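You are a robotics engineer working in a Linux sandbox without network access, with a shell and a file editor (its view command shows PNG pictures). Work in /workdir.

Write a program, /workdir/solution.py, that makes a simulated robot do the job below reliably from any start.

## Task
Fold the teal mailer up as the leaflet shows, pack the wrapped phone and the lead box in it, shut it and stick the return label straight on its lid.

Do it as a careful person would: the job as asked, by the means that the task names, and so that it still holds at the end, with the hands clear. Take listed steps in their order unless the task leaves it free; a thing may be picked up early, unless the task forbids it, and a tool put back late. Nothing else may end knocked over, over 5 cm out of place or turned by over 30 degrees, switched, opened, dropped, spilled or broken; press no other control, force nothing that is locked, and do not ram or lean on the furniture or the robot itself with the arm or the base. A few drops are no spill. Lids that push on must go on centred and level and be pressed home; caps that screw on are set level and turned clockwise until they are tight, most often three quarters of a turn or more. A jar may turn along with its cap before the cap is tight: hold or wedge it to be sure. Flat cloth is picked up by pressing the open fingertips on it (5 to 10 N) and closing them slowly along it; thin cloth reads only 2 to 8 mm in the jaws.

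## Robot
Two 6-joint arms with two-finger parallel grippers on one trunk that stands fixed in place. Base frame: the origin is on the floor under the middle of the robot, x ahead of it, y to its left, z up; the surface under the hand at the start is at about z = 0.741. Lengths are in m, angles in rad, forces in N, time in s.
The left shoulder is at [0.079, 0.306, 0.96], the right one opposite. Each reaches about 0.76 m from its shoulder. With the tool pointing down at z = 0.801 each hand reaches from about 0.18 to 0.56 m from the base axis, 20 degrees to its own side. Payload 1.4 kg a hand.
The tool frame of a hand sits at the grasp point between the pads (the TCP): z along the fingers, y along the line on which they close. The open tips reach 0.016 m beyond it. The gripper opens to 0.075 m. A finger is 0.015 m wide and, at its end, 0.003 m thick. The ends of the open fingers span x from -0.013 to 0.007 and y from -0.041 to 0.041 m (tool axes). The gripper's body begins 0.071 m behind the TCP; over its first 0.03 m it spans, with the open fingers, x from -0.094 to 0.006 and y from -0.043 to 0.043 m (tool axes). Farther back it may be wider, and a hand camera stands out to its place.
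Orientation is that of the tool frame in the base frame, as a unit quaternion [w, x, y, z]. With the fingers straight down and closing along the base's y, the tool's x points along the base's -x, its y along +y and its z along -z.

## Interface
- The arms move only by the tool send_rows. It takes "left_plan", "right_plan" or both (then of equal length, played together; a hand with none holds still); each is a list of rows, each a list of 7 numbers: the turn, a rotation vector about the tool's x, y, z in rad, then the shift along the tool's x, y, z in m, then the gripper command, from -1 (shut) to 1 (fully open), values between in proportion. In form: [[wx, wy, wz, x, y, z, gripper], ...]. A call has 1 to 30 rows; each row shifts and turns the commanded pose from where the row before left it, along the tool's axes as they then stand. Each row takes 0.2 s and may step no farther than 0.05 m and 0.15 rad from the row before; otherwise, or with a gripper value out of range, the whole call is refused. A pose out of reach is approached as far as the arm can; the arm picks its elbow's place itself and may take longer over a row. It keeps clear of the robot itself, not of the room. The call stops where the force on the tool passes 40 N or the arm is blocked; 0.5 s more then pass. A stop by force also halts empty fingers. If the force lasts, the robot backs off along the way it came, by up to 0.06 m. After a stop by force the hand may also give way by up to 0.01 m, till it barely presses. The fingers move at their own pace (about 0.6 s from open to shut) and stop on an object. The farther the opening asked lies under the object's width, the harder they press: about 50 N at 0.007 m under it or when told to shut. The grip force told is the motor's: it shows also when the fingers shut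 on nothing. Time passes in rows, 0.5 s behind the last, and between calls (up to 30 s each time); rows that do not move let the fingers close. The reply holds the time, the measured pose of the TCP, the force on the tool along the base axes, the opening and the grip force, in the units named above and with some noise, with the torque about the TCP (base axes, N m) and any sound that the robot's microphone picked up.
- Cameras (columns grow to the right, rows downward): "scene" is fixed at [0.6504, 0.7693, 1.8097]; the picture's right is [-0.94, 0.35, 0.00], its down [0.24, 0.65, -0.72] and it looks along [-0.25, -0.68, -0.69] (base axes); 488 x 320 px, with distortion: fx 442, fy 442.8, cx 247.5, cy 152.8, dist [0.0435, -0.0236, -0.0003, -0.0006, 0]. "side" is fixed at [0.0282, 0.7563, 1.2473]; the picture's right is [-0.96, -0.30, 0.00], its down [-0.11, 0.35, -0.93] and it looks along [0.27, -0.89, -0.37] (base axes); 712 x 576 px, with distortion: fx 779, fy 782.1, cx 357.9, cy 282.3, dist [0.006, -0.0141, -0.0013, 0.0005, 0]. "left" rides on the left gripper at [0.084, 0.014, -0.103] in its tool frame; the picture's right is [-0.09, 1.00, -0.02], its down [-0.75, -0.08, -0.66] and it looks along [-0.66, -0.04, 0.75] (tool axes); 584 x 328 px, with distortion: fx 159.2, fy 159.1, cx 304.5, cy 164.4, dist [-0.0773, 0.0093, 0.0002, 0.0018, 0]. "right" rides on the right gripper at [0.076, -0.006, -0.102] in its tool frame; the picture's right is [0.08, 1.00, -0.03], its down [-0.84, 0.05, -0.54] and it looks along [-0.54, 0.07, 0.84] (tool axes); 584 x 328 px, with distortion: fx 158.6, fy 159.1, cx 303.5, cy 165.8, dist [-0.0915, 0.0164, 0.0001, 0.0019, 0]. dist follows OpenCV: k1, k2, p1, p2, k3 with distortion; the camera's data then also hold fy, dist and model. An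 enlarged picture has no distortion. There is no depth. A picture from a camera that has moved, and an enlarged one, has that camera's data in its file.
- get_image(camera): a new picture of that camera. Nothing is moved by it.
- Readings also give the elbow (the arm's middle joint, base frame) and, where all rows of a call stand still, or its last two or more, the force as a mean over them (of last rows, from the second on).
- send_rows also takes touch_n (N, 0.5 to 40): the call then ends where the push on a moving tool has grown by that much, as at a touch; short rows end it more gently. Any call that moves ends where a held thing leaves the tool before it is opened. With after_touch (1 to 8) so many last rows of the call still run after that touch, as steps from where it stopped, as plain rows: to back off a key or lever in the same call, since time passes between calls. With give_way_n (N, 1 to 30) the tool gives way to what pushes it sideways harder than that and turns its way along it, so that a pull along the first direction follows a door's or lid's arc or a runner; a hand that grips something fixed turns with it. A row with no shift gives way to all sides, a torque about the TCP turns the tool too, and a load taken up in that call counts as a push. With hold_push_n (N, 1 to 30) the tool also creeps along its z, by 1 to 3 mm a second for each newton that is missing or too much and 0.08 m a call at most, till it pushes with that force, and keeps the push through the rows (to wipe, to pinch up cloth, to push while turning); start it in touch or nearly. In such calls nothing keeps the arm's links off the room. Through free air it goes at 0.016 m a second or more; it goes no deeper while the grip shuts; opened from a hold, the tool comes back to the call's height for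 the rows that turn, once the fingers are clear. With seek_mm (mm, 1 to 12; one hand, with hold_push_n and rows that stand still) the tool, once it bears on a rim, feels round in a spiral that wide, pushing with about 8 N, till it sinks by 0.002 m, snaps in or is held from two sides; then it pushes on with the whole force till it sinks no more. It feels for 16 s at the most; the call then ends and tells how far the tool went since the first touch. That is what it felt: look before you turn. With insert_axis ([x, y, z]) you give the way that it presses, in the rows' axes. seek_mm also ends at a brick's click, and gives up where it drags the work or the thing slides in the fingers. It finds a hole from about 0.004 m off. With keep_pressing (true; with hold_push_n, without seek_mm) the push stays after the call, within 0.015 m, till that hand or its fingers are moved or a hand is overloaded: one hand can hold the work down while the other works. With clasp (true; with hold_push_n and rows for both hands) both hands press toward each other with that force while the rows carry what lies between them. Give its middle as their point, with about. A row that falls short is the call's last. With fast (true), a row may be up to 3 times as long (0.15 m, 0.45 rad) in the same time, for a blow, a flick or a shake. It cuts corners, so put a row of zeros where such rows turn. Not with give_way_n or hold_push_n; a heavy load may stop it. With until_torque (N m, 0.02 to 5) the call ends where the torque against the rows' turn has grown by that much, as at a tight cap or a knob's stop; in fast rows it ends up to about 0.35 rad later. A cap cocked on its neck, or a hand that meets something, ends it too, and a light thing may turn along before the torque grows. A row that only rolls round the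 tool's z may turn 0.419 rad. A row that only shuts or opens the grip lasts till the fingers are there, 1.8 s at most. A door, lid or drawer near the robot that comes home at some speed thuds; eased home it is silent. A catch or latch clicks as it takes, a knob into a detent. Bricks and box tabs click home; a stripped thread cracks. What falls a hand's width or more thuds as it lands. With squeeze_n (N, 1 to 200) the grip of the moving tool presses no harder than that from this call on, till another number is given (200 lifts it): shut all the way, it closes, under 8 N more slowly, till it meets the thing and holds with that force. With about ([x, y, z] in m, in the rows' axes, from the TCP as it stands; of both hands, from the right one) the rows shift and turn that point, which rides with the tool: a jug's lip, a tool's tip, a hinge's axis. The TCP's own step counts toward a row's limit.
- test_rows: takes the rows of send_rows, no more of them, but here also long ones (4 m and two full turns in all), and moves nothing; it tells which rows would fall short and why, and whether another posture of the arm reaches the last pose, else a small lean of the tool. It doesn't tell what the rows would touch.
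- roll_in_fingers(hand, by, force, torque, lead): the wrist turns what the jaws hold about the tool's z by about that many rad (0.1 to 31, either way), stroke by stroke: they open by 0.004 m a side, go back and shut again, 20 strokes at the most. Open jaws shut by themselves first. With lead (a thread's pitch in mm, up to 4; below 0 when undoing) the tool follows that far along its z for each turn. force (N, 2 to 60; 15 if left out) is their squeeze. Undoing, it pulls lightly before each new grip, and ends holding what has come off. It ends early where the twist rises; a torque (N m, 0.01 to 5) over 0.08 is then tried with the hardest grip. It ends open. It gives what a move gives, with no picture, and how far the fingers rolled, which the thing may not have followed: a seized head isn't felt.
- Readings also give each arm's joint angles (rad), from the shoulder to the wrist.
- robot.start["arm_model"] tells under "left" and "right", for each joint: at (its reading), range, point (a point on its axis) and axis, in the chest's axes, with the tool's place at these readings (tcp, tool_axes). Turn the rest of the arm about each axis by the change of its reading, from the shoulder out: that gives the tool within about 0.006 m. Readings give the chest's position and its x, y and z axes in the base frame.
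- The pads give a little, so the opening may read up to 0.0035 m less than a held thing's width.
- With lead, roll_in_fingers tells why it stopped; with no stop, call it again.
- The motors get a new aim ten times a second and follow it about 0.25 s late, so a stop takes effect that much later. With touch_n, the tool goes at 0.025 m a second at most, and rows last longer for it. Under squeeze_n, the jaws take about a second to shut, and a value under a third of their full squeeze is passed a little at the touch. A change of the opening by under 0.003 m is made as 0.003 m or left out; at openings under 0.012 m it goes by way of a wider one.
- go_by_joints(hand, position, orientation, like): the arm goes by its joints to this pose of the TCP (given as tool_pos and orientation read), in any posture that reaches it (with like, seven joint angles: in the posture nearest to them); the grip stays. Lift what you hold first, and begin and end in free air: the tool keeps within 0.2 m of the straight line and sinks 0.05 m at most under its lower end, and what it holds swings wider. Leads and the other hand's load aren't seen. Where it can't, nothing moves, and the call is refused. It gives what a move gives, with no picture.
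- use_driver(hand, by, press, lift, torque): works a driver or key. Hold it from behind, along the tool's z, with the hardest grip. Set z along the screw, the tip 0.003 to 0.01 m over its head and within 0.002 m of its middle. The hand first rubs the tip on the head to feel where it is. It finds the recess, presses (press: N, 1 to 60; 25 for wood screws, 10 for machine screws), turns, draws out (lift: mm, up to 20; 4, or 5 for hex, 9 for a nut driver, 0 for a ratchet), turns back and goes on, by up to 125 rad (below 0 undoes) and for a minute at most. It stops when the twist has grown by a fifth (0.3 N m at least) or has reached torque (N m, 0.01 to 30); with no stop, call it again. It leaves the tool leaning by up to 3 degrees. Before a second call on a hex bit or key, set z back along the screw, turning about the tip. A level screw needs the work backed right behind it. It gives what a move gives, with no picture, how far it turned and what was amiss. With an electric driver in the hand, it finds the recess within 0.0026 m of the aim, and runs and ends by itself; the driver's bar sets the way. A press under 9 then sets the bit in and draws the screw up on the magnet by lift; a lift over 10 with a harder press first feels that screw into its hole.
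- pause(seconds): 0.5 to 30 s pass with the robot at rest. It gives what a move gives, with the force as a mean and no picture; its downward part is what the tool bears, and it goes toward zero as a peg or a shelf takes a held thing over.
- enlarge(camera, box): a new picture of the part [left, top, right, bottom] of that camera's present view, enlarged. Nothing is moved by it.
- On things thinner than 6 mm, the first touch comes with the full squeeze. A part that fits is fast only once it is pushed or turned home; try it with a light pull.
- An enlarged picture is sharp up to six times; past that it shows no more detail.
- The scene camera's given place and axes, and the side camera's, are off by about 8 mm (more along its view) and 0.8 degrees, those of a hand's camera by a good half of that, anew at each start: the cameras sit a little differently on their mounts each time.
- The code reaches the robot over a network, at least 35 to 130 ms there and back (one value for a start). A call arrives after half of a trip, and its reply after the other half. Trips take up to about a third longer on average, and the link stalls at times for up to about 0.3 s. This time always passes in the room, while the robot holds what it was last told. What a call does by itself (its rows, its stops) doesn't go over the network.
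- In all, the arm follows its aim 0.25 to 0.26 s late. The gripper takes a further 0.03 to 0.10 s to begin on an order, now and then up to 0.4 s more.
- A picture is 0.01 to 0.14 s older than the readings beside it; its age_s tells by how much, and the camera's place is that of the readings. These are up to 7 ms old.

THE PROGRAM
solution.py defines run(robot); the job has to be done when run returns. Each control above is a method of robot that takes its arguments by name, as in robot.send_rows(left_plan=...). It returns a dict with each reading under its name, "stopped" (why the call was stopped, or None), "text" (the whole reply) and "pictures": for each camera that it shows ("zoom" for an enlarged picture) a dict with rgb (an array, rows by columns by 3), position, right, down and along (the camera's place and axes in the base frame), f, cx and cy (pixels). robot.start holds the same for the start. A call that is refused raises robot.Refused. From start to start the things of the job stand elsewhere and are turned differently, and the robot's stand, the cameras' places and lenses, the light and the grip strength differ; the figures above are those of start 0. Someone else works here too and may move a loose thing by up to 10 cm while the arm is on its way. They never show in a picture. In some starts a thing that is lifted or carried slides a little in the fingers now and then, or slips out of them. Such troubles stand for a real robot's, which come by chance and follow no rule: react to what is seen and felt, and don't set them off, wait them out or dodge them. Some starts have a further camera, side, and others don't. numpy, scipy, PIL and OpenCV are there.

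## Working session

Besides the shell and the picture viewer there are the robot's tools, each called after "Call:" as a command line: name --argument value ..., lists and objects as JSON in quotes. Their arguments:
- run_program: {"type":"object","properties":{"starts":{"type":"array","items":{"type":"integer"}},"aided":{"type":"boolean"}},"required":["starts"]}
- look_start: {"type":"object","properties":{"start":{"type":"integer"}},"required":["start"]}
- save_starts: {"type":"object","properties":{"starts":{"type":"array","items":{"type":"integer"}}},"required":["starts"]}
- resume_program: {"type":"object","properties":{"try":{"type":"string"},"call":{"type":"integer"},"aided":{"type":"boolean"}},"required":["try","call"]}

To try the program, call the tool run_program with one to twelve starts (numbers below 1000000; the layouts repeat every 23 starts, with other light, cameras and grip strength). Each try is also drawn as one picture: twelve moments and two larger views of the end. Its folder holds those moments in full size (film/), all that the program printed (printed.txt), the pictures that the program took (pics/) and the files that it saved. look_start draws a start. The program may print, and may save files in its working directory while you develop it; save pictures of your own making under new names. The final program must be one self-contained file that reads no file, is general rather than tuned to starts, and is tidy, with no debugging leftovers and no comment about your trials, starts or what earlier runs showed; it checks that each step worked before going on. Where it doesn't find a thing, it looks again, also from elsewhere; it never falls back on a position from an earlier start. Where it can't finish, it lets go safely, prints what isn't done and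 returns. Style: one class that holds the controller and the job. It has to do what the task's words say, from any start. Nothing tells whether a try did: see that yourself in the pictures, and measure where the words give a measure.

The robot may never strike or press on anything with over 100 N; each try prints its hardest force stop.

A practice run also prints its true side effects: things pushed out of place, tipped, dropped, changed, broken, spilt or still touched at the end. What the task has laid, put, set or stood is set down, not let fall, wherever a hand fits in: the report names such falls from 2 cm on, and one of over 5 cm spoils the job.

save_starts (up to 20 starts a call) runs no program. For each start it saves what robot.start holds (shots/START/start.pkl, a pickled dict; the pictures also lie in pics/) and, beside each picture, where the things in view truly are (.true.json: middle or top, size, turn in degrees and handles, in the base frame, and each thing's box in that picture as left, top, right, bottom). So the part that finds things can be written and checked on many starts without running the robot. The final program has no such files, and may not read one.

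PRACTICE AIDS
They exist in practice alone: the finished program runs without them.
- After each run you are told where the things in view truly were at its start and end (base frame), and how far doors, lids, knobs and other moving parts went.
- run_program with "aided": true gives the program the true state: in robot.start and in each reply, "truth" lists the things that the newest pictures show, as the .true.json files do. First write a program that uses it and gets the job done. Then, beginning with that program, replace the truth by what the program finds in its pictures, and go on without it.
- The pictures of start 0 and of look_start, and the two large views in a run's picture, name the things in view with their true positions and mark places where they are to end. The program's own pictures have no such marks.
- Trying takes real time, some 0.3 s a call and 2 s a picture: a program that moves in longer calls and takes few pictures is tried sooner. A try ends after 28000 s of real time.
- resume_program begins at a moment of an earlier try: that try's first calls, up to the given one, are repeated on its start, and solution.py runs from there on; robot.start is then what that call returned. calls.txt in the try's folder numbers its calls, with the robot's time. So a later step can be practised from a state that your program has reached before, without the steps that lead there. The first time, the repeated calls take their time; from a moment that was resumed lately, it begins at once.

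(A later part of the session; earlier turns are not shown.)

```bash
cd /workdir/src; sed -n 1,10p c_see.py; sed -n 31,245p c_see.py
```

```text
    # ------------------------------------------------------------ sight

    @staticmethod
    def camera_pose(picture):
        return pose(1e3 * np.array(picture["position"]), squared([picture[k] for k in ("right", "down", "along")]))

    def eye(self, hand):
        arm = self.arms[hand]
        return self.tip(hand) @ arm.mount @ twist(arm.errors[4])

    @staticmethod
    def sample(image, pixels, outside=np.nan):
        """An image's values at an array of pixels."""
        grid = np.float32(pixels).reshape(-1, pixels.shape[-2], 2)
        values = cv2.remap(image, grid, None, cv2.INTER_LINEAR, borderValue=(outside,) * 3)
        return values.reshape(pixels.shape[:-1] + image.shape[2:])

    @staticmethod
    def teal_mask(view):
        return view.teal > 5 + 0.2 * view.rgb[..., 1:].mean(2)

    def outline(self, names=NAMES, box=None, folds=None):
        """Points along the edges of some of the mailer's panels."""
        chosen = np.isin(EDGES.panel, [NAMES.index(name) for name in names])
        frames = ((self.box if box is None else box) @ panel_frames(self.folds if folds is None else folds))
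        frames = frames[EDGES.panel[chosen]]
        return np.einsum("nij,nj->ni", frames[:, :3, :3], EDGES.place[chosen]) + frames[:, :3, 3]

    def visible_edges(self, view, box, folds):
        """The edge points that a view should show: places, pixels, outward normals there, panels."""
        frames = box @ panel_frames(folds)
        back = inv(frames)
        eyes = (back @ view.pose[:, 3])[:, :3]
        face = np.sign(eyes[EDGES.panel, 2])
        bent = np.array([folds[name] for name in NAMES])[EDGES.hinge] > 35
        broad = abs(eyes[EDGES.panel, 2]) > 0.15 * norm(eyes[EDGES.panel] - EDGES.place, axis=1)
        keep = broad & ((EDGES.hinge == 0) | bent & (face < 0))
        panel = EDGES.panel[keep]
        axes = frames[panel, :3, :3]
        place, tangent, outward = (np.einsum("nij,nj->ni", axes, vectors[keep])
                                   for vectors in (EDGES.place, EDGES.tangent, EDGES.outward))
        place += frames[panel, :3, 3] + CARD * face[keep, None] * axes[:, :, 2]
        local = place @ back[:, :3, :3].transpose(0, 2, 1) + back[:, None, :3, 3]
        share = eyes[:, None, 2] / (eyes[:, None, 2] - local[..., 2] + 1e-9)
        pierced = panel_at(eyes[:, None] + share[..., None] * (local - eyes[:, None]))
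        hidden = ((share > 0) & (share < 0.997) & (pierced == np.arange(len(NAMES))[:, None])).any(0)
        pixel = self.project(view, place)
        normal = (self.project(view, place + tangent) - pixel)[:, ::-1] * (1, -1)
        normal *= np.sign(((self.project(view, place + outward) - pixel) * normal).sum(1))[:, None]
        normal /= norm(normal, axis=1)[:, None] + 1e-9
        keep = ~hidden & (pixel > 3).all(1) & (pixel < np.array(view.teal.shape[::-1]) - 4).all(1)
        return place[keep], pixel[keep], normal[keep], panel[keep]

    def edge_strength(self, view, pixel, normal, reach):
        """How much the picture looks like a teal panel's edge at offsets along the normals."""
        offsets = np.arange(-reach - 2, reach + 2.01, 0.5)
        line = pixel[:, None] + offsets[:, None] * normal[:, None]
        aside = normal[:, None, ::-1] * (1.5, -1.5)
        teal = sum(self.sample(view.teal, line + k * aside) for k in (-1, 0, 1)) / 3
        inside = teal[:, :-8]
        drop = (teal[:, 2:-6] + teal[:, 3:-5] - teal[:, 5:-3] - teal[:, 6:-2]) / 2
        strength = np.nan_to_num(np.maximum(drop, -0.5 * drop))
        return offsets[4:-4], strength, np.nan_to_num(inside)

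    def fit(self, views, box, folds, hinges=(), slack=(15, 15, 1, 0.002, 0.002, 0.1), reaches=(16, 10, 6, 4, 3)):
        """Pull the mailer's pose and some of its folds onto the edges in the views."""
        spread = np.r_[slack, [10] * len(hinges)]
        total, folds = np.zeros(len(spread)), dict(folds)
        result = SimpleNamespace(box=box, folds=folds, count=0, share=0, information=None)
        for reach in reaches:
            matches = [self.match_edges(view, box, folds, hinges, reach) for view in views]
            slope, miss, found = (np.concatenate(part) for part in zip(*matches))
            if found.sum() < 15:
                return result
            step = np.zeros(len(spread))
            for width in (1, 0.5, 0.25, 0.2):
                weight = found / (1 + ((miss - slope @ step) / (width * reach)) ** 2) ** 2
                information = slope.T @ (slope * weight[:, None])
                step = np.linalg.solve(information + np.diag(spread ** -2.0),
                                       slope.T @ (weight * miss) - total / spread ** 2)
            total += step
            box = box @ twist(step)
            for name, change in zip(hinges, step[6:]):
                folds[name] += change
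        close = found & (abs(miss - slope @ step) < 1.5)
        return SimpleNamespace(box=box, folds=folds, count=close.sum(), share=close.mean(), information=information)

    def match_edges(self, view, box, folds, hinges, reach):
        """For each visible edge point: its pixel's rates of change, the offset of its edge, whether one was found."""
        place, pixel, normal, panel = self.visible_edges(view, box, folds)
        if not len(place):
            return np.zeros((0, 6 + len(hinges))), np.zeros(0), np.zeros(0, bool)
        offsets, strength, inside = self.edge_strength(view, pixel, normal, reach)
        peak = (strength[:, 1:-1] >= strength[:, :-2]) & (strength[:, 1:-1] > strength[:, 2:])
        contrast = (strength / (abs(inside) + 15) * (inside > 6))[:, 1:-1] * peak
        best = (np.minimum(contrast, 0.3) * (1 - 0.5 * abs(offsets[1:-1]) / reach)).argmax(1)
        rows = np.arange(len(best))
        before, top, after = (strength[rows, best + k] for k in range(3))
        miss = offsets[best + 1] + np.clip(0.25 * (before - after) / np.minimum(before - 2 * top + after, -1e-6), -1, 1)
        motions = [np.broadcast_to(axis, place.shape) for axis in box[:3, :3].T]
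        motions += [np.cross(axis, place - box[:3, 3]) for axis in box[:3, :3].T]
        frames = box @ panel_frames(folds)
        for name in hinges:
            index, (_, hinge, outward, _) = NAMES.index(name), PANELS[name]
            axis = np.radians(frames[index, :3, :3] @ (outward[1], -outward[0], 0))
            motions.append(np.cross(axis, place - apply(frames[index], (*hinge, 0))) * CARRIES[index, panel, None])
        moved = self.project(view, place + 1e-4 * np.array(motions))
        return 1e4 * ((moved - pixel) * normal).sum(2).T, miss, contrast[rows, best] > 0.07

    def search(self, views, box, reach, turn):
        """The place near a pose where the mailer, folded as it is, best covers the teal in the views."""
        grid = np.array(list(product(np.arange(-205, 210, 15), np.arange(-110, 280, 15), [0])), float)
        grid = grid[panel_at(grid) < 255]
        frames = panel_frames(self.folds)[panel_at(grid)]
        skin = np.einsum("nij,nj->ni", frames[:, :3, :3], grid) + frames[:, :3, 3]
        masks = [np.float32(np.where(self.teal_mask(view), 1, 0.5 * (view.rgb.max(2) < 60))) for view in views]
        for _ in range(3):
            shifts = np.array(list(product(*[np.linspace(-reach, reach, 13)] * 2, [0])))
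            options = []
            for angle in np.linspace(-turn, turn, 11):
                turned = box @ pose(axes=rz(angle))
                points = apply(turned, skin) + shifts[:, None]
                cover = sum(self.sample(mask, self.project(view, points), 0.5).mean(1)
                            for view, mask in zip(views, masks))
                options.append((cover.max(), pose(shifts[cover.argmax()]) @ turned))
            box = max(options, key=lambda option: option[0])[1]
            reach, turn = reach / 4, turn / 3.5
        return box

    def scan(self, views, name, low, high):
        """The fold of one hinge, within a range, that the views support best."""
        angles, scores = np.arange(low, high + 1, 2.0), []
        for angle in angles:
            score = 0
            for view in views:
                _, pixel, normal, panel = self.visible_edges(view, self.box, {**self.folds, name: angle})
                mine = CARRIES[NAMES.index(name), panel]
                if mine.any():
                    _, strength, inside = self.edge_strength(view, pixel[mine], normal[mine], 3)
                    score += (np.minimum((strength / (abs(inside) + 15) * (inside > 6)).max(1), 0.2) - 0.07).sum()
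            scores.append(score)
        return angles[np.convolve(scores, [1, 2, 1], "same").argmax()]

    def look(self, *names, hands=HANDS):
        """Find the mailer and its folds anew; the named hinges are searched over their whole range."""
        points = np.vstack([self.outline(folds={**self.folds, **dict.fromkeys(names, angle)}) for angle in (0, 90)])
        return self.interpret([self.view(hand, points) for hand in hands], names)

    def interpret(self, views, names):
        loose = [name for name in NAMES if self.folds[name] or name in names]
        found = self.fit(views, self.box, self.folds, loose)
        self.box, self.folds = self.level(found.box), found.folds
        for name in names:
            self.folds[name] = self.scan(views, name, self.folds[name] - 50, self.folds[name] + 40)
        found = self.fit(views, self.box, self.folds, loose, reaches=(8, 5, 3))
        self.box, self.folds = self.level(found.box), found.folds
        return found

    def level(self, box):
        return pose((*box[:2, 3], self.box[2, 3]), rz(heading(box)))

    # ------------------------------------------------------------ calibration

    def sight_blank(self, hand, guess):
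        """The flat blank's pose as one hand's camera sees it, with what is needed to calibrate by it."""
        view = self.view(hand, apply(guess, 1.25 * EDGES.place))
        slack = (50, 50, 50, 0.1, 0.1, 0.2)
        found = self.fit([view], guess, self.folds, slack=slack, reaches=(30, 20, 12, 8, 5, 3, 3))
        if found.share < 0.6:
            again = self.fit([view], self.search([view], guess, 130, 40), self.folds, slack=slack,
                             reaches=(30, 20, 12, 8, 5, 3, 3))
            found = max(found, again, key=lambda result: result.count)
        if found.count < 100 or found.share < 0.45:
            return None
        joints = self.read_joints(hand)
        noise = 0.3 * inv(found.information) + np.diag([0.3] * 3 + [0.001] * 3) ** 2
        return SimpleNamespace(box=found.box, seen=inv(view.pose) @ found.box, joints=joints,
                               terms=self.error_terms(hand, joints, self.arms[hand].sense),
                               weight=np.linalg.cholesky(inv(noise)).T)

    def fit_errors(self, hand, sights):
        """The arm's errors and the blank's pose that explain the sights best, and each sight's misfit."""
        arm = self.arms[hand]

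        def unpack(x):
            return x[:30].reshape(5, 6) * ERROR_SIZE, self.box @ twist(x[30:] * (50, 50, 50, 0.003, 0.003, 0.2))

        def misfits(x):
            errors, box = unpack(x)
            mount = arm.mount @ twist(errors[4])
            eyes = [self.chain(hand, s.joints + (errors[:4] * s.terms).sum(0))[0] @ mount for s in sights]
            return np.array([s.weight @ untwist(inv(eye @ s.seen) @ box) for eye, s in zip(eyes, sights)])

        x = np.zeros(36)
        for loss in ("linear", "soft_l1"):
            x = least_squares(lambda x: np.r_[misfits(x).ravel(), x], x, loss=loss, f_scale=3, max_nfev=6).x
        return (*unpack(x), np.sqrt((misfits(x) ** 2).mean(1)))

    def calibrate(self):
        """Find the blank, and each arm's errors from views of it in many postures."""
        self.move_both({hand: [self.rest_pose(hand)] for hand in HANDS}, 200)
        self.box = self.search([self.view(hand) for hand in HANDS], self.box, 240, 70)
        postures = [(130, 60, 150, 20, 0, 0), (190, 20, 75, 10, 0, 30), (60, 40, 110, -5, 5, 0),
                    (0, 70, 130, 10, 30, -15), (70, 110, 150, 35, 25, 10), (60, 50, 100, 55, 10, 0),
                    (150, 70, 80, 50, -15, 20), (60, 70, 140, 35, -20, 70), (120, 60, 90, 10, 0, 95),
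                    (40, 40, 150, 10, 30, 80), (110, 20, 90, 25, 45, 60), (170, 60, 170, 25, 10, 40)]
        blanks = {}
        for hand in HANDS:
            sign, sights = SIDE[hand], []
            anchor = np.array([np.clip(self.box[0, 3], 320, 420), np.clip(self.box[1, 3], -80, 30), self.box[2, 3]])
            for k, (u, v, w, out, back, roll) in enumerate(postures):
                axes = rz(-90) @ ry(sign * out) @ rx(back) @ rz(sign * roll) @ DOWN
                goal = pose(anchor + (v, -sign * u, w), axes)
                self.move(hand, Aim(goal, 0), goal, speed=200)
                sight = self.sight_blank(hand, sights[-1].box if sights else self.box)
                sights += [sight] if sight else []
            self.park(hand)
            self.arms[hand].errors, blanks[hand], misfit = self.fit_errors(hand, sights)
            self.note("cal", hand, len(sights), misfit.round(1), untwist(blanks[hand]).round(3))
        middle = blend(blanks["left"], blanks["right"], 0.5)
        self.box = pose(middle[:3, 3], rz(heading(middle)))
        for hand, arm in self.arms.items():
            arm.base = self.box @ inv(blanks[hand])
            arm.goal = self.tip(hand, arm.joints)
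```

```bash
cd /workdir; ls runs/067_start21/film runs/067_start21/*.png | tr '\n' ' '; cat runs/0*/solution.py | grep -ohE "def [a-z_0-9]+" | sort | uniq -c | awk '{printf "%s ",$3}' | cut -c1-2500; python3 -c "
import cv2,numpy as np,glob
a=[cv2.resize(cv2.imread(f),(356,288)) for f in sorted(glob.glob('runs/067_start21/s0*.png'))+sorted(glob.glob('runs/067_start5/s0*.png'))[:1]]
cv2.imwrite('view/b.png',np.hstack(a))"
```

```text
runs/067_start21/film.png runs/067_start21/s0160.png runs/067_start21/s0224.png  runs/067_start21/film: 00_0s.png 01_21s.png 02_49s.png 03_67s.png 04_89s.png 05_119s.png 06_145s.png 07_186s.png 08_222s.png 09_266s.png 10_336s.png 11_381s.png __getattr__ __init__ across adopt against aim along ang angles apply arc at b1 b2 beside between bite black_print blend blue_print bulk c1 calibrate camera_pose campose can carry chain check_place checkpoint clamp clear_away clearance closing commands cos crease crease_back_wall cut_blank d1 d2 dq drag draw_blank edge edge_samples edge_strength el er error_terms eye f fb finger fit fit_errors fit_flat fix fk fly fold_ear fold_ears fold_side footprint g go grav grip hangs_on heading hold holds ik ink interpret jac jacobian joints lattice let_go level lift_edge lift_flap limit_squeeze lin ll lock_side log look lr mailer match_edges misfits move move_both mv near note opening outline overlap pad panel_at panel_frames park peek pink pix plan_grasp pose press_ear print printed probe project pull_nearer q quat r raise_back_wall raise_front_wall raise_side raised rand read read_joints read_pose ready release report rest_pose resync roll_side_wall rot rough_joints row row_count run rx ry rz sample sample_edges scan search see send set_up_arm settle short shortfall shot sight_blank sin sl snap solve spot squared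 squeeze sr straddle survey sv sweep t1 t2 take teal teal_mask tf things tip to track true_box turned twist unhold unpack untwist vec view visible_edges w1 w2 w3 wait where wing wrap 
```

View /workdir/view/b.png

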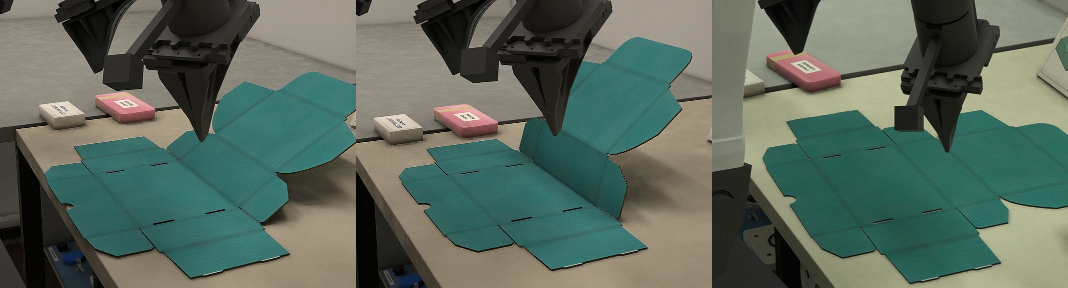

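```bash
cd /workdir/src; wc -l *.py; cat a_head.py
```

```text
   276 a_head.py
   255 b_ctl.py
    15 build.py
   245 c_see.py
   137 d_things.py
   107 dev.py
   285 e_fold.py
  1240 lib.py
    74 off.py
    11 tfind.py
     5 tmp0.py
    42 x_exp.py
  2692 total
"""Fold the teal mailer, pack it, shut it and stick the return label on its lid.

Lengths are in mm and angles in degrees, except joint angles and rotation vectors (rad).
The mailer's frame lies in the middle of its base: u to the right, v toward the lid, w up.
A hand's pose is that of the point between its fingertips.
"""
import re
from collections import namedtuple
from itertools import product
from types import SimpleNamespace

import cv2
import numpy as np
from numpy.linalg import inv, norm
from scipy.optimize import least_squares
from scipy.spatial.transform import Rotation

# ---------------------------------------------------------------- geometry


def sin(degrees):
    return np.sin(np.radians(degrees))


def cos(degrees):
    return np.cos(np.radians(degrees))


def rot(vector):
    return cv2.Rodrigues(np.array(vector, float))[0]


def log(matrix):
    return Rotation.from_matrix(matrix).as_rotvec()


def rx(degrees):
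    return rot([np.radians(degrees), 0, 0])


def ry(degrees):
    return rot([0, np.radians(degrees), 0])


def rz(degrees):
    return rot([0, 0, np.radians(degrees)])


def pose(place=(0, 0, 0), axes=np.eye(3)):
    frame = np.eye(4)
    frame[:3, :3], frame[:3, 3] = axes, place
    return frame


def twist(six):
    return pose(six[:3], rot(six[3:6]))


def untwist(frame):
    return np.r_[frame[:3, 3], log(frame[:3, :3])]


def apply(frame, points):
    return np.asarray(points, float) @ frame[:3, :3].T + frame[:3, 3]


def squared(axes):
    """The rotation nearest to three rounded axes."""
    left, _, right = np.linalg.svd(np.array(axes, float).T)
    return left @ right


def heading(frame):
    return np.degrees(np.arctan2(frame[1, 0], frame[0, 0]))


def wrap(degrees, period=360):
    return (degrees + period / 2) % period - period / 2


def blend(first, second, share):
    turn = log(first[:3, :3].T @ second[:3, :3])
    return pose(first[:3, 3] + share * (second - first)[:3, 3], first[:3, :3] @ rot(share * turn))


def raised(frame, height):
    return pose((0, 0, height)) @ frame


def lattice(low, high, spacing):
    return np.array(list(product(*[np.linspace(a, b, 1 + int(np.ceil((b - a) / spacing))) for a, b in zip(low, high)])))


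def clearance(points, top, size):
    """How far points stay from a cuboid that is given by the pose of its top; below 0 inside it."""
    beyond = abs(apply(inv(top), points) + (0, 0, size[2] / 2)) - np.divide(size, 2)
    return (norm(np.maximum(beyond, 0), axis=1) + np.minimum(beyond.max(1), 0)).min()


def footprint(top, size):
    return apply(top, lattice((-size[0] / 2, -size[1] / 2, -size[2]), (size[0] / 2, size[1] / 2, -size[2]), 15))


# ---------------------------------------------------------------- the robot

HANDS = ("left", "right")
SIDE = {"left": -1, "right": 1}
OTHER = {"left": "right", "right": "left"}
JOINTS = [0, 1, 3, 4, 5, 6]
TIP = pose((0, 0, 16))
WRIST = (-44, 0, -182)
OPEN = 75
STAND = pose((0, 0, 850)), (286, 720, 850)  # the top and the size of what the arms stand on
STRETCHED = 0.55  # the elbow's angle where the arm is all but straight
DOWN = np.array([[0., -1, 0], [-1, 0, 0], [0, 0, -1]])  # in u, v, w: the camera toward the robot
STIFFNESS = np.array([80, 80, 80, 10, 10, 10]) * 1e3  # N mm / rad
DEAD_BAND = np.array([7, 19, 13, 12, 14, 13]) * 1e-3  # rad by which friction holds a joint back
LAG = np.array([0, 0, 0, 0.45, 0.45, 0.45])  # rows by which the wrist trails the other joints
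LINK_MASS = np.array([1.47, 0.98, 0.47, 0.4, 0.6])
# Usual size of an arm's errors: joint zeros, sag per N m, gear scale, backlash, camera mount.
ERROR_SIZE = np.array([[0.03] * 6, [0.003] * 3 + [0.02] * 3, [0.008] * 6, [0.002] * 6,
                       [4] * 3 + [0.008] * 3])

FINGER = [(0, -6, 2.3), (-14, -18, 4.5), (-28, -30, 6.7), (-47, -47, 14), (-61, -70, 20), (-70, -98, 24)]  # z, x, thickness
FINGER = np.array([(x, y, z) for z in np.arange(0, -71, -3.5)
                   for edge, thick in [[np.interp(-z, -np.array(FINGER)[:, 0], np.array(FINGER)[:, k]) for k in (1, 2)]]
                   for x in np.linspace(edge, 6, 2 - int(edge / 10)) for y in (0, thick)])
HAND_BODY = np.vstack([lattice((-98, -41, -108), (6, 41, -86), 25), lattice((-70, -26, -210), (-18, 26, -130), 26),
                       lattice((70, -25, -150), (103, 25, -112), 40)])

Aim = namedtuple("Aim", "pose gap push", defaults=(None, (0, 0, 0)))
View = namedtuple("View", "pose f centre rgb teal")

# ---------------------------------------------------------------- the mailer

CARD = 0.75  # half the card's thickness
Panel = namedtuple("Panel", "parent hinge outward outline")


def cut_blank():
    """The panels of the flat blank, parents first."""
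    def across(half):
        return half + [(-u, v) for u, v in half[::-1]]

    def along(half):
        return half + [(u, -v) for u, v in half[::-1]]

    ear = [(88.5, 58.5), (135.8, 58.5), (140, 62.6), (140, 96.5), (114.8, 110.5), (88.5, 112.2)]
    wing = [(82.5, 116.6), (91, 117.7), (99.3, 121.5), (107.5, 128.1), (115.7, 136.9), (124, 148.6),
            (132.3, 162.6), (132.3, 201.3), (82.5, 219.3)]
    front = [(88.5, -56), (88.5, -113.6), (10.5, -113.6), (9, -108.5), (5.2, -104.5), (1, -103.2)]
    tuck = [(78.3, 224), (78.3, 255), (76.8, 263.3), (72.6, 270.1), (65.7, 274.7), (57.5, 276.3)]
    panels = {
        "base": Panel(None, (0, 0), (0, 0), across([(90.8, -56), (90.8, 56)])),
        "front wall": Panel("base", (0, -56), (0, -1), across(front)),
        "back wall": Panel("base", (0, 56), (0, 1), across([(88.5, 56), (88.5, 114)])),
        "lid": Panel("back wall", (0, 114), (0, 1), across([(82.5, 114), (82.5, 224)])),
        "tuck flap": Panel("lid", (0, 224), (0, 1), across(tuck))}
    for side, sign in SIDE.items():
        for name, parent, outline in (
                ("front ear", "front wall", [(u, -v) for u, v in ear]),
                ("back ear", "back wall", ear),
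                ("lid wing", "lid", wing),
                ("outer wall", "base", along([(90.8, 56.7), (148.7, 56.7)])),
                ("wall top", side + " outer wall", along([(148.7, 53.8), (153.6, 53.8)])),
                ("inner wall", side + " wall top", along([(153.6, 53.5), (209.4, 50.5)]))):
            outline = [(sign * u, v) for u, v in outline]
            panels[f"{side} {name}"] = Panel(parent, outline[0], (sign, 0), outline)
    return panels


PANELS = cut_blank()
NAMES = list(PANELS)


def panel_frames(folds):
    """For each panel, the motion that takes it from the flat blank to where the folds put it."""
    frames = {None: np.eye(4)}
    for name, panel in PANELS.items():
        turn = rot(np.radians(folds.get(name, 0)) * np.array([panel.outward[1], -panel.outward[0], 0]))
        hinge = np.array([*panel.hinge, 0])
        frames[name] = frames[panel.parent] @ pose(hinge - turn @ hinge, turn)
    return np.array([frames[name] for name in NAMES])


def hangs_on(name, other):
    return name is not None and (name == other or hangs_on(PANELS[name].parent, other))


def draw_blank():
    chart = np.full((1200, 1200), 255, np.uint8)
    for index, panel in enumerate(PANELS.values()):
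        cv2.fillPoly(chart, [np.int32(np.round(np.array(panel.outline) * 2 + 600))], index)
    return chart


CHART = draw_blank()
CARRIES = np.array([[hangs_on(name, other) for name in NAMES] for other in NAMES])


def panel_at(points):
    """The index of the panel at points of the flat blank, 255 beside it."""
    cell = np.clip(points[..., :2] * 2 + 600.5, 0, 1199).astype(int)
    return CHART[cell[..., 1], cell[..., 0]]


def sample_edges(spacing=5):
    """Points on the panels' outlines: place, tangent, outward normal, panel, hinge (0 if cut)."""
    rows = []
    for index, panel in enumerate(PANELS.values()):
        corners = np.c_[panel.outline, np.zeros(len(panel.outline))]
        sense = np.sign(cv2.contourArea(np.float32(panel.outline), True))
        for start, end in zip(corners, np.roll(corners, -1, 0)):
            count = int(norm(end - start) / spacing)
            for k in range(count):
                place = start + (end - start) * (k + 0.5) / count
                tangent = (end - start) / norm(end - start)
                outward = sense * np.cross(tangent, [0, 0, 1])
                beyond = int(panel_at(place + outward))
                rows.append((place, tangent, outward, index, 0 if beyond == 255 else max(index, beyond)))
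    return SimpleNamespace(**dict(zip(("place", "tangent", "outward", "panel", "hinge"),
                                      map(np.array, zip(*rows)))))


EDGES = sample_edges()


# ---------------------------------------------------------------- the loose things


def closing(image, size):
    return cv2.morphologyEx(image, cv2.MORPH_CLOSE, cv2.getStructuringElement(cv2.MORPH_ELLIPSE, (size, size)))


def pink(rgb):
    redness = (rgb[..., 0] - rgb[..., 1]) / (rgb[..., 0] + rgb[..., 1] + 60)
    redness -= np.median(np.r_[0, redness[(rgb.min(2) > 60) & (abs(redness) < 0.1)]])
    return closing(np.uint8(redness > 0.6 * np.median(np.r_[0.15, redness[redness > 0.1]])), 25)


def printed(rgb):
    """Where there is print with something pale all round it."""
    paper = closing(rgb, 13) + 10
    level = paper[..., :2].min(2)
    even = cv2.erode(level, np.ones((7, 7))) > 0.8 * cv2.dilate(level, np.ones((7, 7)))
    pale = (level > 70) & (level > 0.72 * paper[..., :2].max(2))
    return closing(np.uint8(even & pale & (rgb[..., 0] + 10 < 0.92 * paper[..., 0])), 7)


# A thing is known by a mark on its top: a test for the mark's pixels, and the mark's length and width.
Thing = namedtuple("Thing", "name size mark mark_size squeeze")
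PHONE = Thing("wrapped phone", (138, 58, 17), pink, (138, 61), 20)
LEAD_BOX = Thing("lead box", (85, 45, 20), printed, (58, 17), 8)
LABEL = Thing("return label", (90, 60, 74), printed, (78, 50), 15)
# Where a hand looks for things from: x, y to its own side, height, lean out, lean back, roll.
LOOKOUTS = [(340, 270, 170, 10, 12, 0), (430, 300, 170, 12, 0, 90), (450, 250, 170, 0, 20, 20),
            (400, 400, 190, 0, 0, 90), (320, 330, 130, -5, -5, 30), (330, 210, 130, 15, 0, 60)]


class Unfinished(Exception):
    """A step of the job could not be done."""


class Packer:
    """The controller of both arms, their sight, and the job."""

    def __init__(self, robot):
        self.robot = robot
        self.reply = robot.start
        self.arms = {}
        for hand in HANDS:
            self.set_up_arm(hand)
        self.box = pose((360, -40, 741), rz(-90))
        self.folds = dict.fromkeys(NAMES, 0.0)
        self.places = {}
```

```bash
cd /workdir/src; cat b_ctl.py
```

```text
    # ------------------------------------------------------------ kinematics

    def set_up_arm(self, hand):
        model = self.reply["arm_model"][hand]
        chest = np.array(self.reply["chest position"])
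        axes = np.array(model["axis"])[JOINTS]
        camera = self.robot.get_image(camera=hand)["pictures"][hand]
        self.arms[hand] = SimpleNamespace(
            zero=np.array(model["at"])[JOINTS], limits=np.array(model["range"])[JOINTS].T,
            points=1e3 * (np.array(model["point"])[JOINTS] + chest), axes=axes / norm(axes, axis=1)[:, None],
            tool=pose(1e3 * (model["tcp"] + chest), squared(model["tool_axes"])) @ TIP,
            mount=inv(self.read_pose(hand)) @ self.camera_pose(camera),
            lens=(camera["f"], np.array([camera["cx"], camera["cy"]]), np.array(camera["rgb"].shape[1::-1])),
            errors=np.zeros((5, 6)), base=np.eye(4), gap=OPEN)
        self.resync(hand)

    def read_pose(self, hand):
        w, x, y, z = self.reply[hand + "_orientation"]
        axes = Rotation.from_quat([x, y, z, w]).as_matrix()
        return pose(1e3 * np.array(self.reply[hand + "_tool_pos"]), axes) @ TIP

    def read_joints(self, hand):
        return np.array(self.reply[hand + "_joint angles"])[JOINTS]

    def resync(self, hand):
        """Take the arm's measured state as the commanded one, as the robot does after a stop."""
        arm = self.arms[hand]
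        arm.command, arm.joints = self.read_pose(hand), self.read_joints(hand)
        arm.sense, arm.push, arm.astray = np.zeros(6), np.zeros(3), False
        arm.goal = self.tip(hand)

    def chain(self, hand, joints):
        """The pose of an ideal arm's hand, and a point and the direction of each joint's axis."""
        arm = self.arms[hand]
        turn, shift, points, axes = np.eye(3), np.zeros(3), np.zeros((6, 3)), np.zeros((6, 3))
        for i in range(6):
            points[i], axes[i] = turn @ arm.points[i] + shift, turn @ arm.axes[i]
            turn = turn @ rot(arm.axes[i] * (joints[i] - arm.zero[i]))
            shift = points[i] - turn @ arm.points[i]
        return pose(shift, turn) @ arm.tool, points, axes

    def jacobian(self, hand, joints):
        frame, points, axes = self.chain(hand, joints)
        return np.vstack([np.cross(axes, frame[:3, 3] - points).T, axes.T])

    def error_terms(self, hand, joints, sense):
        """What the joints' errors are proportional to: one, load, travel, way of the last move."""
        frame, points, axes = self.chain(hand, joints)
        centres = np.vstack([(points[1:-1] + points[2:]) / 2, apply(frame, (-40, 0, -106))])
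        load = np.zeros(6)
        for i in range(1, 6):
            moment = LINK_MASS[i - 1:] @ (centres[i - 1:] - points[i])
            load[i] = 9.81e-3 * (axes[i, 1] * moment[0] - axes[i, 0] * moment[1])
        return np.array([np.ones(6), load, joints - self.arms[hand].zero, sense])

    def tip(self, hand, joints=None):
        """Where the hand truly is at these joint readings (the present ones if left out)."""
        arm = self.arms[hand]
        joints = self.read_joints(hand) if joints is None else joints
        offsets = (arm.errors[:4] * self.error_terms(hand, joints, arm.sense)).sum(0)
        return arm.base @ self.chain(hand, joints + offsets)[0]

    def rough_joints(self, hand, goal):
        mirror = np.array([1, SIDE[hand], 1])
        wrist = mirror * (apply(goal, WRIST) - self.arms[hand].points[0])
        swing = np.arctan2(wrist[1], wrist[0])
        x, _, z = (mirror * goal[:3, :3].T) @ rot([0, 0, swing])
        pitch = np.arctan2(z[0], -z[2])
        level = -np.array([np.cos(pitch), 0, np.sin(pitch)])
        return [swing, 0.4, 2, np.pi - 2.4 - pitch, np.arccos(z[1]), np.arctan2(x @ np.cross(z, level), x @ level)]

    def solve(self, hand, goal, joints=None):
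        """Joint readings that put the hand at a pose; at a joint's limit the orientation gives way."""
        arm = self.arms[hand]
        low, high = arm.limits[0] + 0.05, arm.limits[1] - 0.05
        low[2] = 0.7 * STRETCHED
        joints = np.clip(self.rough_joints(hand, goal) if joints is None else joints, low, high)
        weight = np.array([1, 1, 1, 30, 30, 30])
        for _ in range(30):
            now = self.tip(hand, joints)
            miss = weight * np.r_[(goal - now)[:3, 3], log(goal[:3, :3] @ now[:3, :3].T)]
            slope = weight[:, None] * self.jacobian(hand, joints)
            for _ in range(2):
                step = np.linalg.solve(slope.T @ slope + np.eye(6), slope.T @ miss)
                slope = slope * ~((joints <= low) & (step < 0) | (joints >= high) & (step > 0))
            joints = np.clip(joints + step / max(1, abs(step).max() / 0.4), low, high)
            if abs(step).max() < 1e-3:
                break
        return joints

    @staticmethod
    def bulk(aim):
        """Points on a hand's fingers, body and camera."""
        finger = FINGER + (0, aim.gap / 2, 0)
        return apply(aim.pose, np.vstack([finger, finger * (1, -1, 1), HAND_BODY]))

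    def shortfall(self, hand, goal, push=(0, 0, 0)):
        """By how many mm plus degrees a pose lies beyond easy reach, or too near the robot's stand."""
        joints = self.solve(hand, goal)
        miss = untwist(inv(goal) @ self.tip(hand, joints))
        frame, points, _ = self.chain(hand, joints + push @ self.jacobian(hand, joints)[:3] / STIFFNESS)
        cramped = max(0, 25 - clearance(apply(frame, HAND_BODY), *STAND), 78 - clearance(points[3:4], *STAND))
        return norm(miss[:3]) + np.degrees(norm(miss[3:]) + max(0, STRETCHED - joints[2])) + cramped

    # ------------------------------------------------------------ motion

    def move(self, hand, *aims, speed=100):
        return self.move_both({hand: aims}, speed)

    def move_both(self, paths, speed=100):
        """Take hands through aims on straight lines, in step; False if the robot stopped on the way."""
        tracks = {hand: [] for hand in paths}
        for aims in zip(*paths.values()):
            legs = {hand: aim if isinstance(aim, Aim) else Aim(aim) for hand, aim in zip(paths, aims)}
            count = max(self.row_count(hand, aim, speed) for hand, aim in legs.items())
            for hand, aim in legs.items():
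                tracks[hand] += self.track(hand, aim, count)
        return self.send({hand: self.commands(hand, track) for hand, track in tracks.items()})

    def row_count(self, hand, aim, speed):
        arm = self.arms[hand]
        change = untwist(inv(arm.goal) @ aim.pose)
        closing = 0 if aim.gap is None else abs(aim.gap - arm.gap)
        return int(np.ceil(max(0.5, norm(change[:3]) / (0.2 * speed), closing / min(20, 0.4 * speed),
                               norm(change[3:]) / min(0.13, 0.05 + speed / 2500), norm(aim.push - arm.push) / 4)))

    def track(self, hand, aim, count):
        """Joints, their step, the extra command against friction and load, and the gap, row by row."""
        arm = self.arms[hand]
        start, first = arm.goal, arm.joints
        gap = arm.gap if aim.gap is None else aim.gap
        wide = norm(log(start[:3, :3].T @ aim.pose[:3, :3])) > 1.2
        last = self.solve(hand, aim.pose) if wide else None
        rows = []
        for share in np.arange(1, count + 1) / count:
            goal = blend(start, aim.pose, share)
            if wide and share < 1:
                goal[:3, :3] = self.tip(hand, first + share * (last - first))[:3, :3]
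            step = self.solve(hand, goal, arm.joints) - arm.joints if not np.allclose(start, aim.pose) else np.zeros(6)
            arm.joints = arm.joints + step
            if norm((self.tip(hand, arm.joints) - goal)[:3, 3]) > 25:
                raise Unfinished(f"a place is out of the {hand} arm's reach")
            arm.sense = np.clip(arm.sense + np.clip(step / 0.0015, -1.2, 1.2), -1, 1)
            push = arm.push + share * (aim.push - arm.push)
            extra = arm.sense * DEAD_BAND + push @ self.jacobian(hand, arm.joints)[:3] / STIFFNESS
            rows.append((arm.joints, step, extra, arm.gap + share * (gap - arm.gap)))
        arm.goal, arm.gap, arm.push = aim.pose, gap, np.array(aim.push, float)
        return rows

    def commands(self, hand, track):
        """Commanded joints and gaps; the wrist is led by its lag, and each call is eased out."""
        rows = []
        for k, (joints, step, extra, gap) in enumerate(track):
            if k == len(track) - 1 or len(rows) % 30 == 28:
                rows += [(joints + extra - (0.3 - LAG * 2 / 3) * step, gap), (joints + extra, gap)]
            else:
                rows.append((joints + extra + LAG * (step + track[k + 1][1]) / 2, gap))
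        return rows

    def send(self, plans):
        """Play commanded joints and gaps as rows; go on where a row falls short or a grip is lost."""
        rows, marks = {hand: [] for hand in plans}, []
        for index, steps in enumerate(zip(*plans.values())):
            starts, ends = {hand: self.arms[hand].command @ inv(TIP) for hand in plans}, {}
            for hand, (joints, _) in zip(plans, steps):
                low, high = self.arms[hand].limits
                self.arms[hand].command = self.chain(hand, np.clip(joints, low + 0.015, high - 0.015))[0]
                ends[hand] = self.arms[hand].command @ inv(TIP)
            changes = [untwist(inv(starts[hand]) @ ends[hand]) for hand in plans]
            parts = 1 + int(max(max(norm(c[:3]) / 49, norm(c[3:]) / 0.149) for c in changes))
            stops = [{hand: blend(starts[hand], ends[hand], k / parts) for hand in plans} for k in range(parts + 1)]
            for before, after in zip(stops, stops[1:]):
                marks.append((index, after))
                for hand, (_, gap) in zip(plans, steps):
                    change = untwist(inv(before[hand]) @ after[hand])
                    rows[hand].append(np.r_[change[3:], change[:3] / 1e3, 2 * gap / OPEN - 1].clip(-1, 1).tolist())
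        for k in range(0, len(marks), 30):
            self.reply = self.robot.send_rows(**{hand + "_plan": rows[hand][k:k + 30] for hand in plans})
            slip = re.search(r"row (\d+).*left the tool", self.reply["text"])
            short = re.search(r"(left|right) hand out of reach.*?row (\d+)", self.reply["text"])
            if slip:
                index = marks[k + int(slip[1]) - 1][0]
                for hand in plans:
                    self.arms[hand].command = self.read_pose(hand)
                return self.send({hand: plan[index:] for hand, plan in plans.items()})
            if self.reply["stopped"]:
                for hand in plans:
                    self.resync(hand)
                return False
            if short:
                index, reached = marks[k + int(short[2]) - 1]
                for hand in plans:
                    self.arms[hand].command, self.arms[hand].astray = reached[hand] @ TIP, True
                return self.send({hand: plan[index + 1:] for hand, plan in plans.items()})
        return True

    def settle(self, hand, tolerance=1.2):
        """Work off what friction has left between a free hand and its goal."""
        arm = self.arms[hand]
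        trim = np.zeros(6)
        for _ in range(4):
            miss = arm.joints - self.read_joints(hand)
            if norm(self.jacobian(hand, arm.joints)[:3] @ miss) < tolerance:
                break
            sense = np.where(abs(miss) > 0.002, np.sign(miss), arm.sense)
            trim = np.where(sense == arm.sense, trim + 0.8 * miss * (abs(miss) > 0.002), 0)
            arm.sense = sense
            self.send({hand: [(arm.joints + sense * DEAD_BAND + trim, arm.gap)] * 2})

    def grip(self, hand, gap):
        arm = self.arms[hand]
        return self.move(hand, Aim(arm.goal, gap, arm.push))

    def squeeze(self, hand, force, gap=0):
        """Close the fingers with a limited force; the opening that is left."""
        self.arms[hand].gap = gap
        self.reply = self.robot.send_rows(**{hand + "_plan": [[0] * 6 + [2 * gap / OPEN - 1]] * 2}, squeeze_n=force)
        return self.opening(hand)

    def release(self, hand, gap):
        self.squeeze(hand, 200, gap)

    def opening(self, hand):
        return 1e3 * self.reply[hand + "_finger_gap"]

    def wait(self, seconds):
        self.reply = self.robot.pause(seconds=seconds)

    def at(self, hand, u, v, w, out=0, back=0, roll=0, gap=0, finger=0, push=(0, 0, 0)):
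        """An aim in the mailer's frame, mirrored for the left hand, so that u runs to the hand's own side.

        The wrist leans by `out` to that side and by `back` toward the front; `roll` turns the camera
        to that side. The place is that of the outer (finger 1) or inner (-1) pad's end, or of their middle.
        """
        sign = SIDE[hand]
        frame = self.box @ pose((sign * u, v, w), ry(sign * out) @ rx(back) @ rz(sign * roll) @ DOWN)
        return Aim(frame @ pose((0, sign * finger * gap / 2, 0)), gap,
                   self.box[:3, :3] @ np.multiply(push, (sign, 1, 1)))

    def fly(self, hand, aim, height):
        """Go up to a height over the table, across, and down to an aim."""
        arm, level = self.arms[hand], self.box[2, 3] + height
        over = [raised(frame, max(0, level - frame[2, 3])) for frame in (arm.goal, aim.pose)]
        if arm.astray:  # the robot has cut a row short, so its command is not the one reckoned here
            self.move(hand, over[0])
            arm.command, arm.astray = self.chain(hand, self.read_joints(hand) + arm.sense * DEAD_BAND)[0], False
        return self.move(hand, over[0], Aim(over[1], aim.gap), aim, speed=200)

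    def rest_pose(self, hand):
        sign = SIDE[hand]
        return pose((330, -30 - 290 * sign, self.box[2, 3] + 210), rz(-90) @ ry(20 * sign) @ rx(10) @ DOWN)

    def park(self, hand):
        self.fly(hand, Aim(self.rest_pose(hand)), 180)
```

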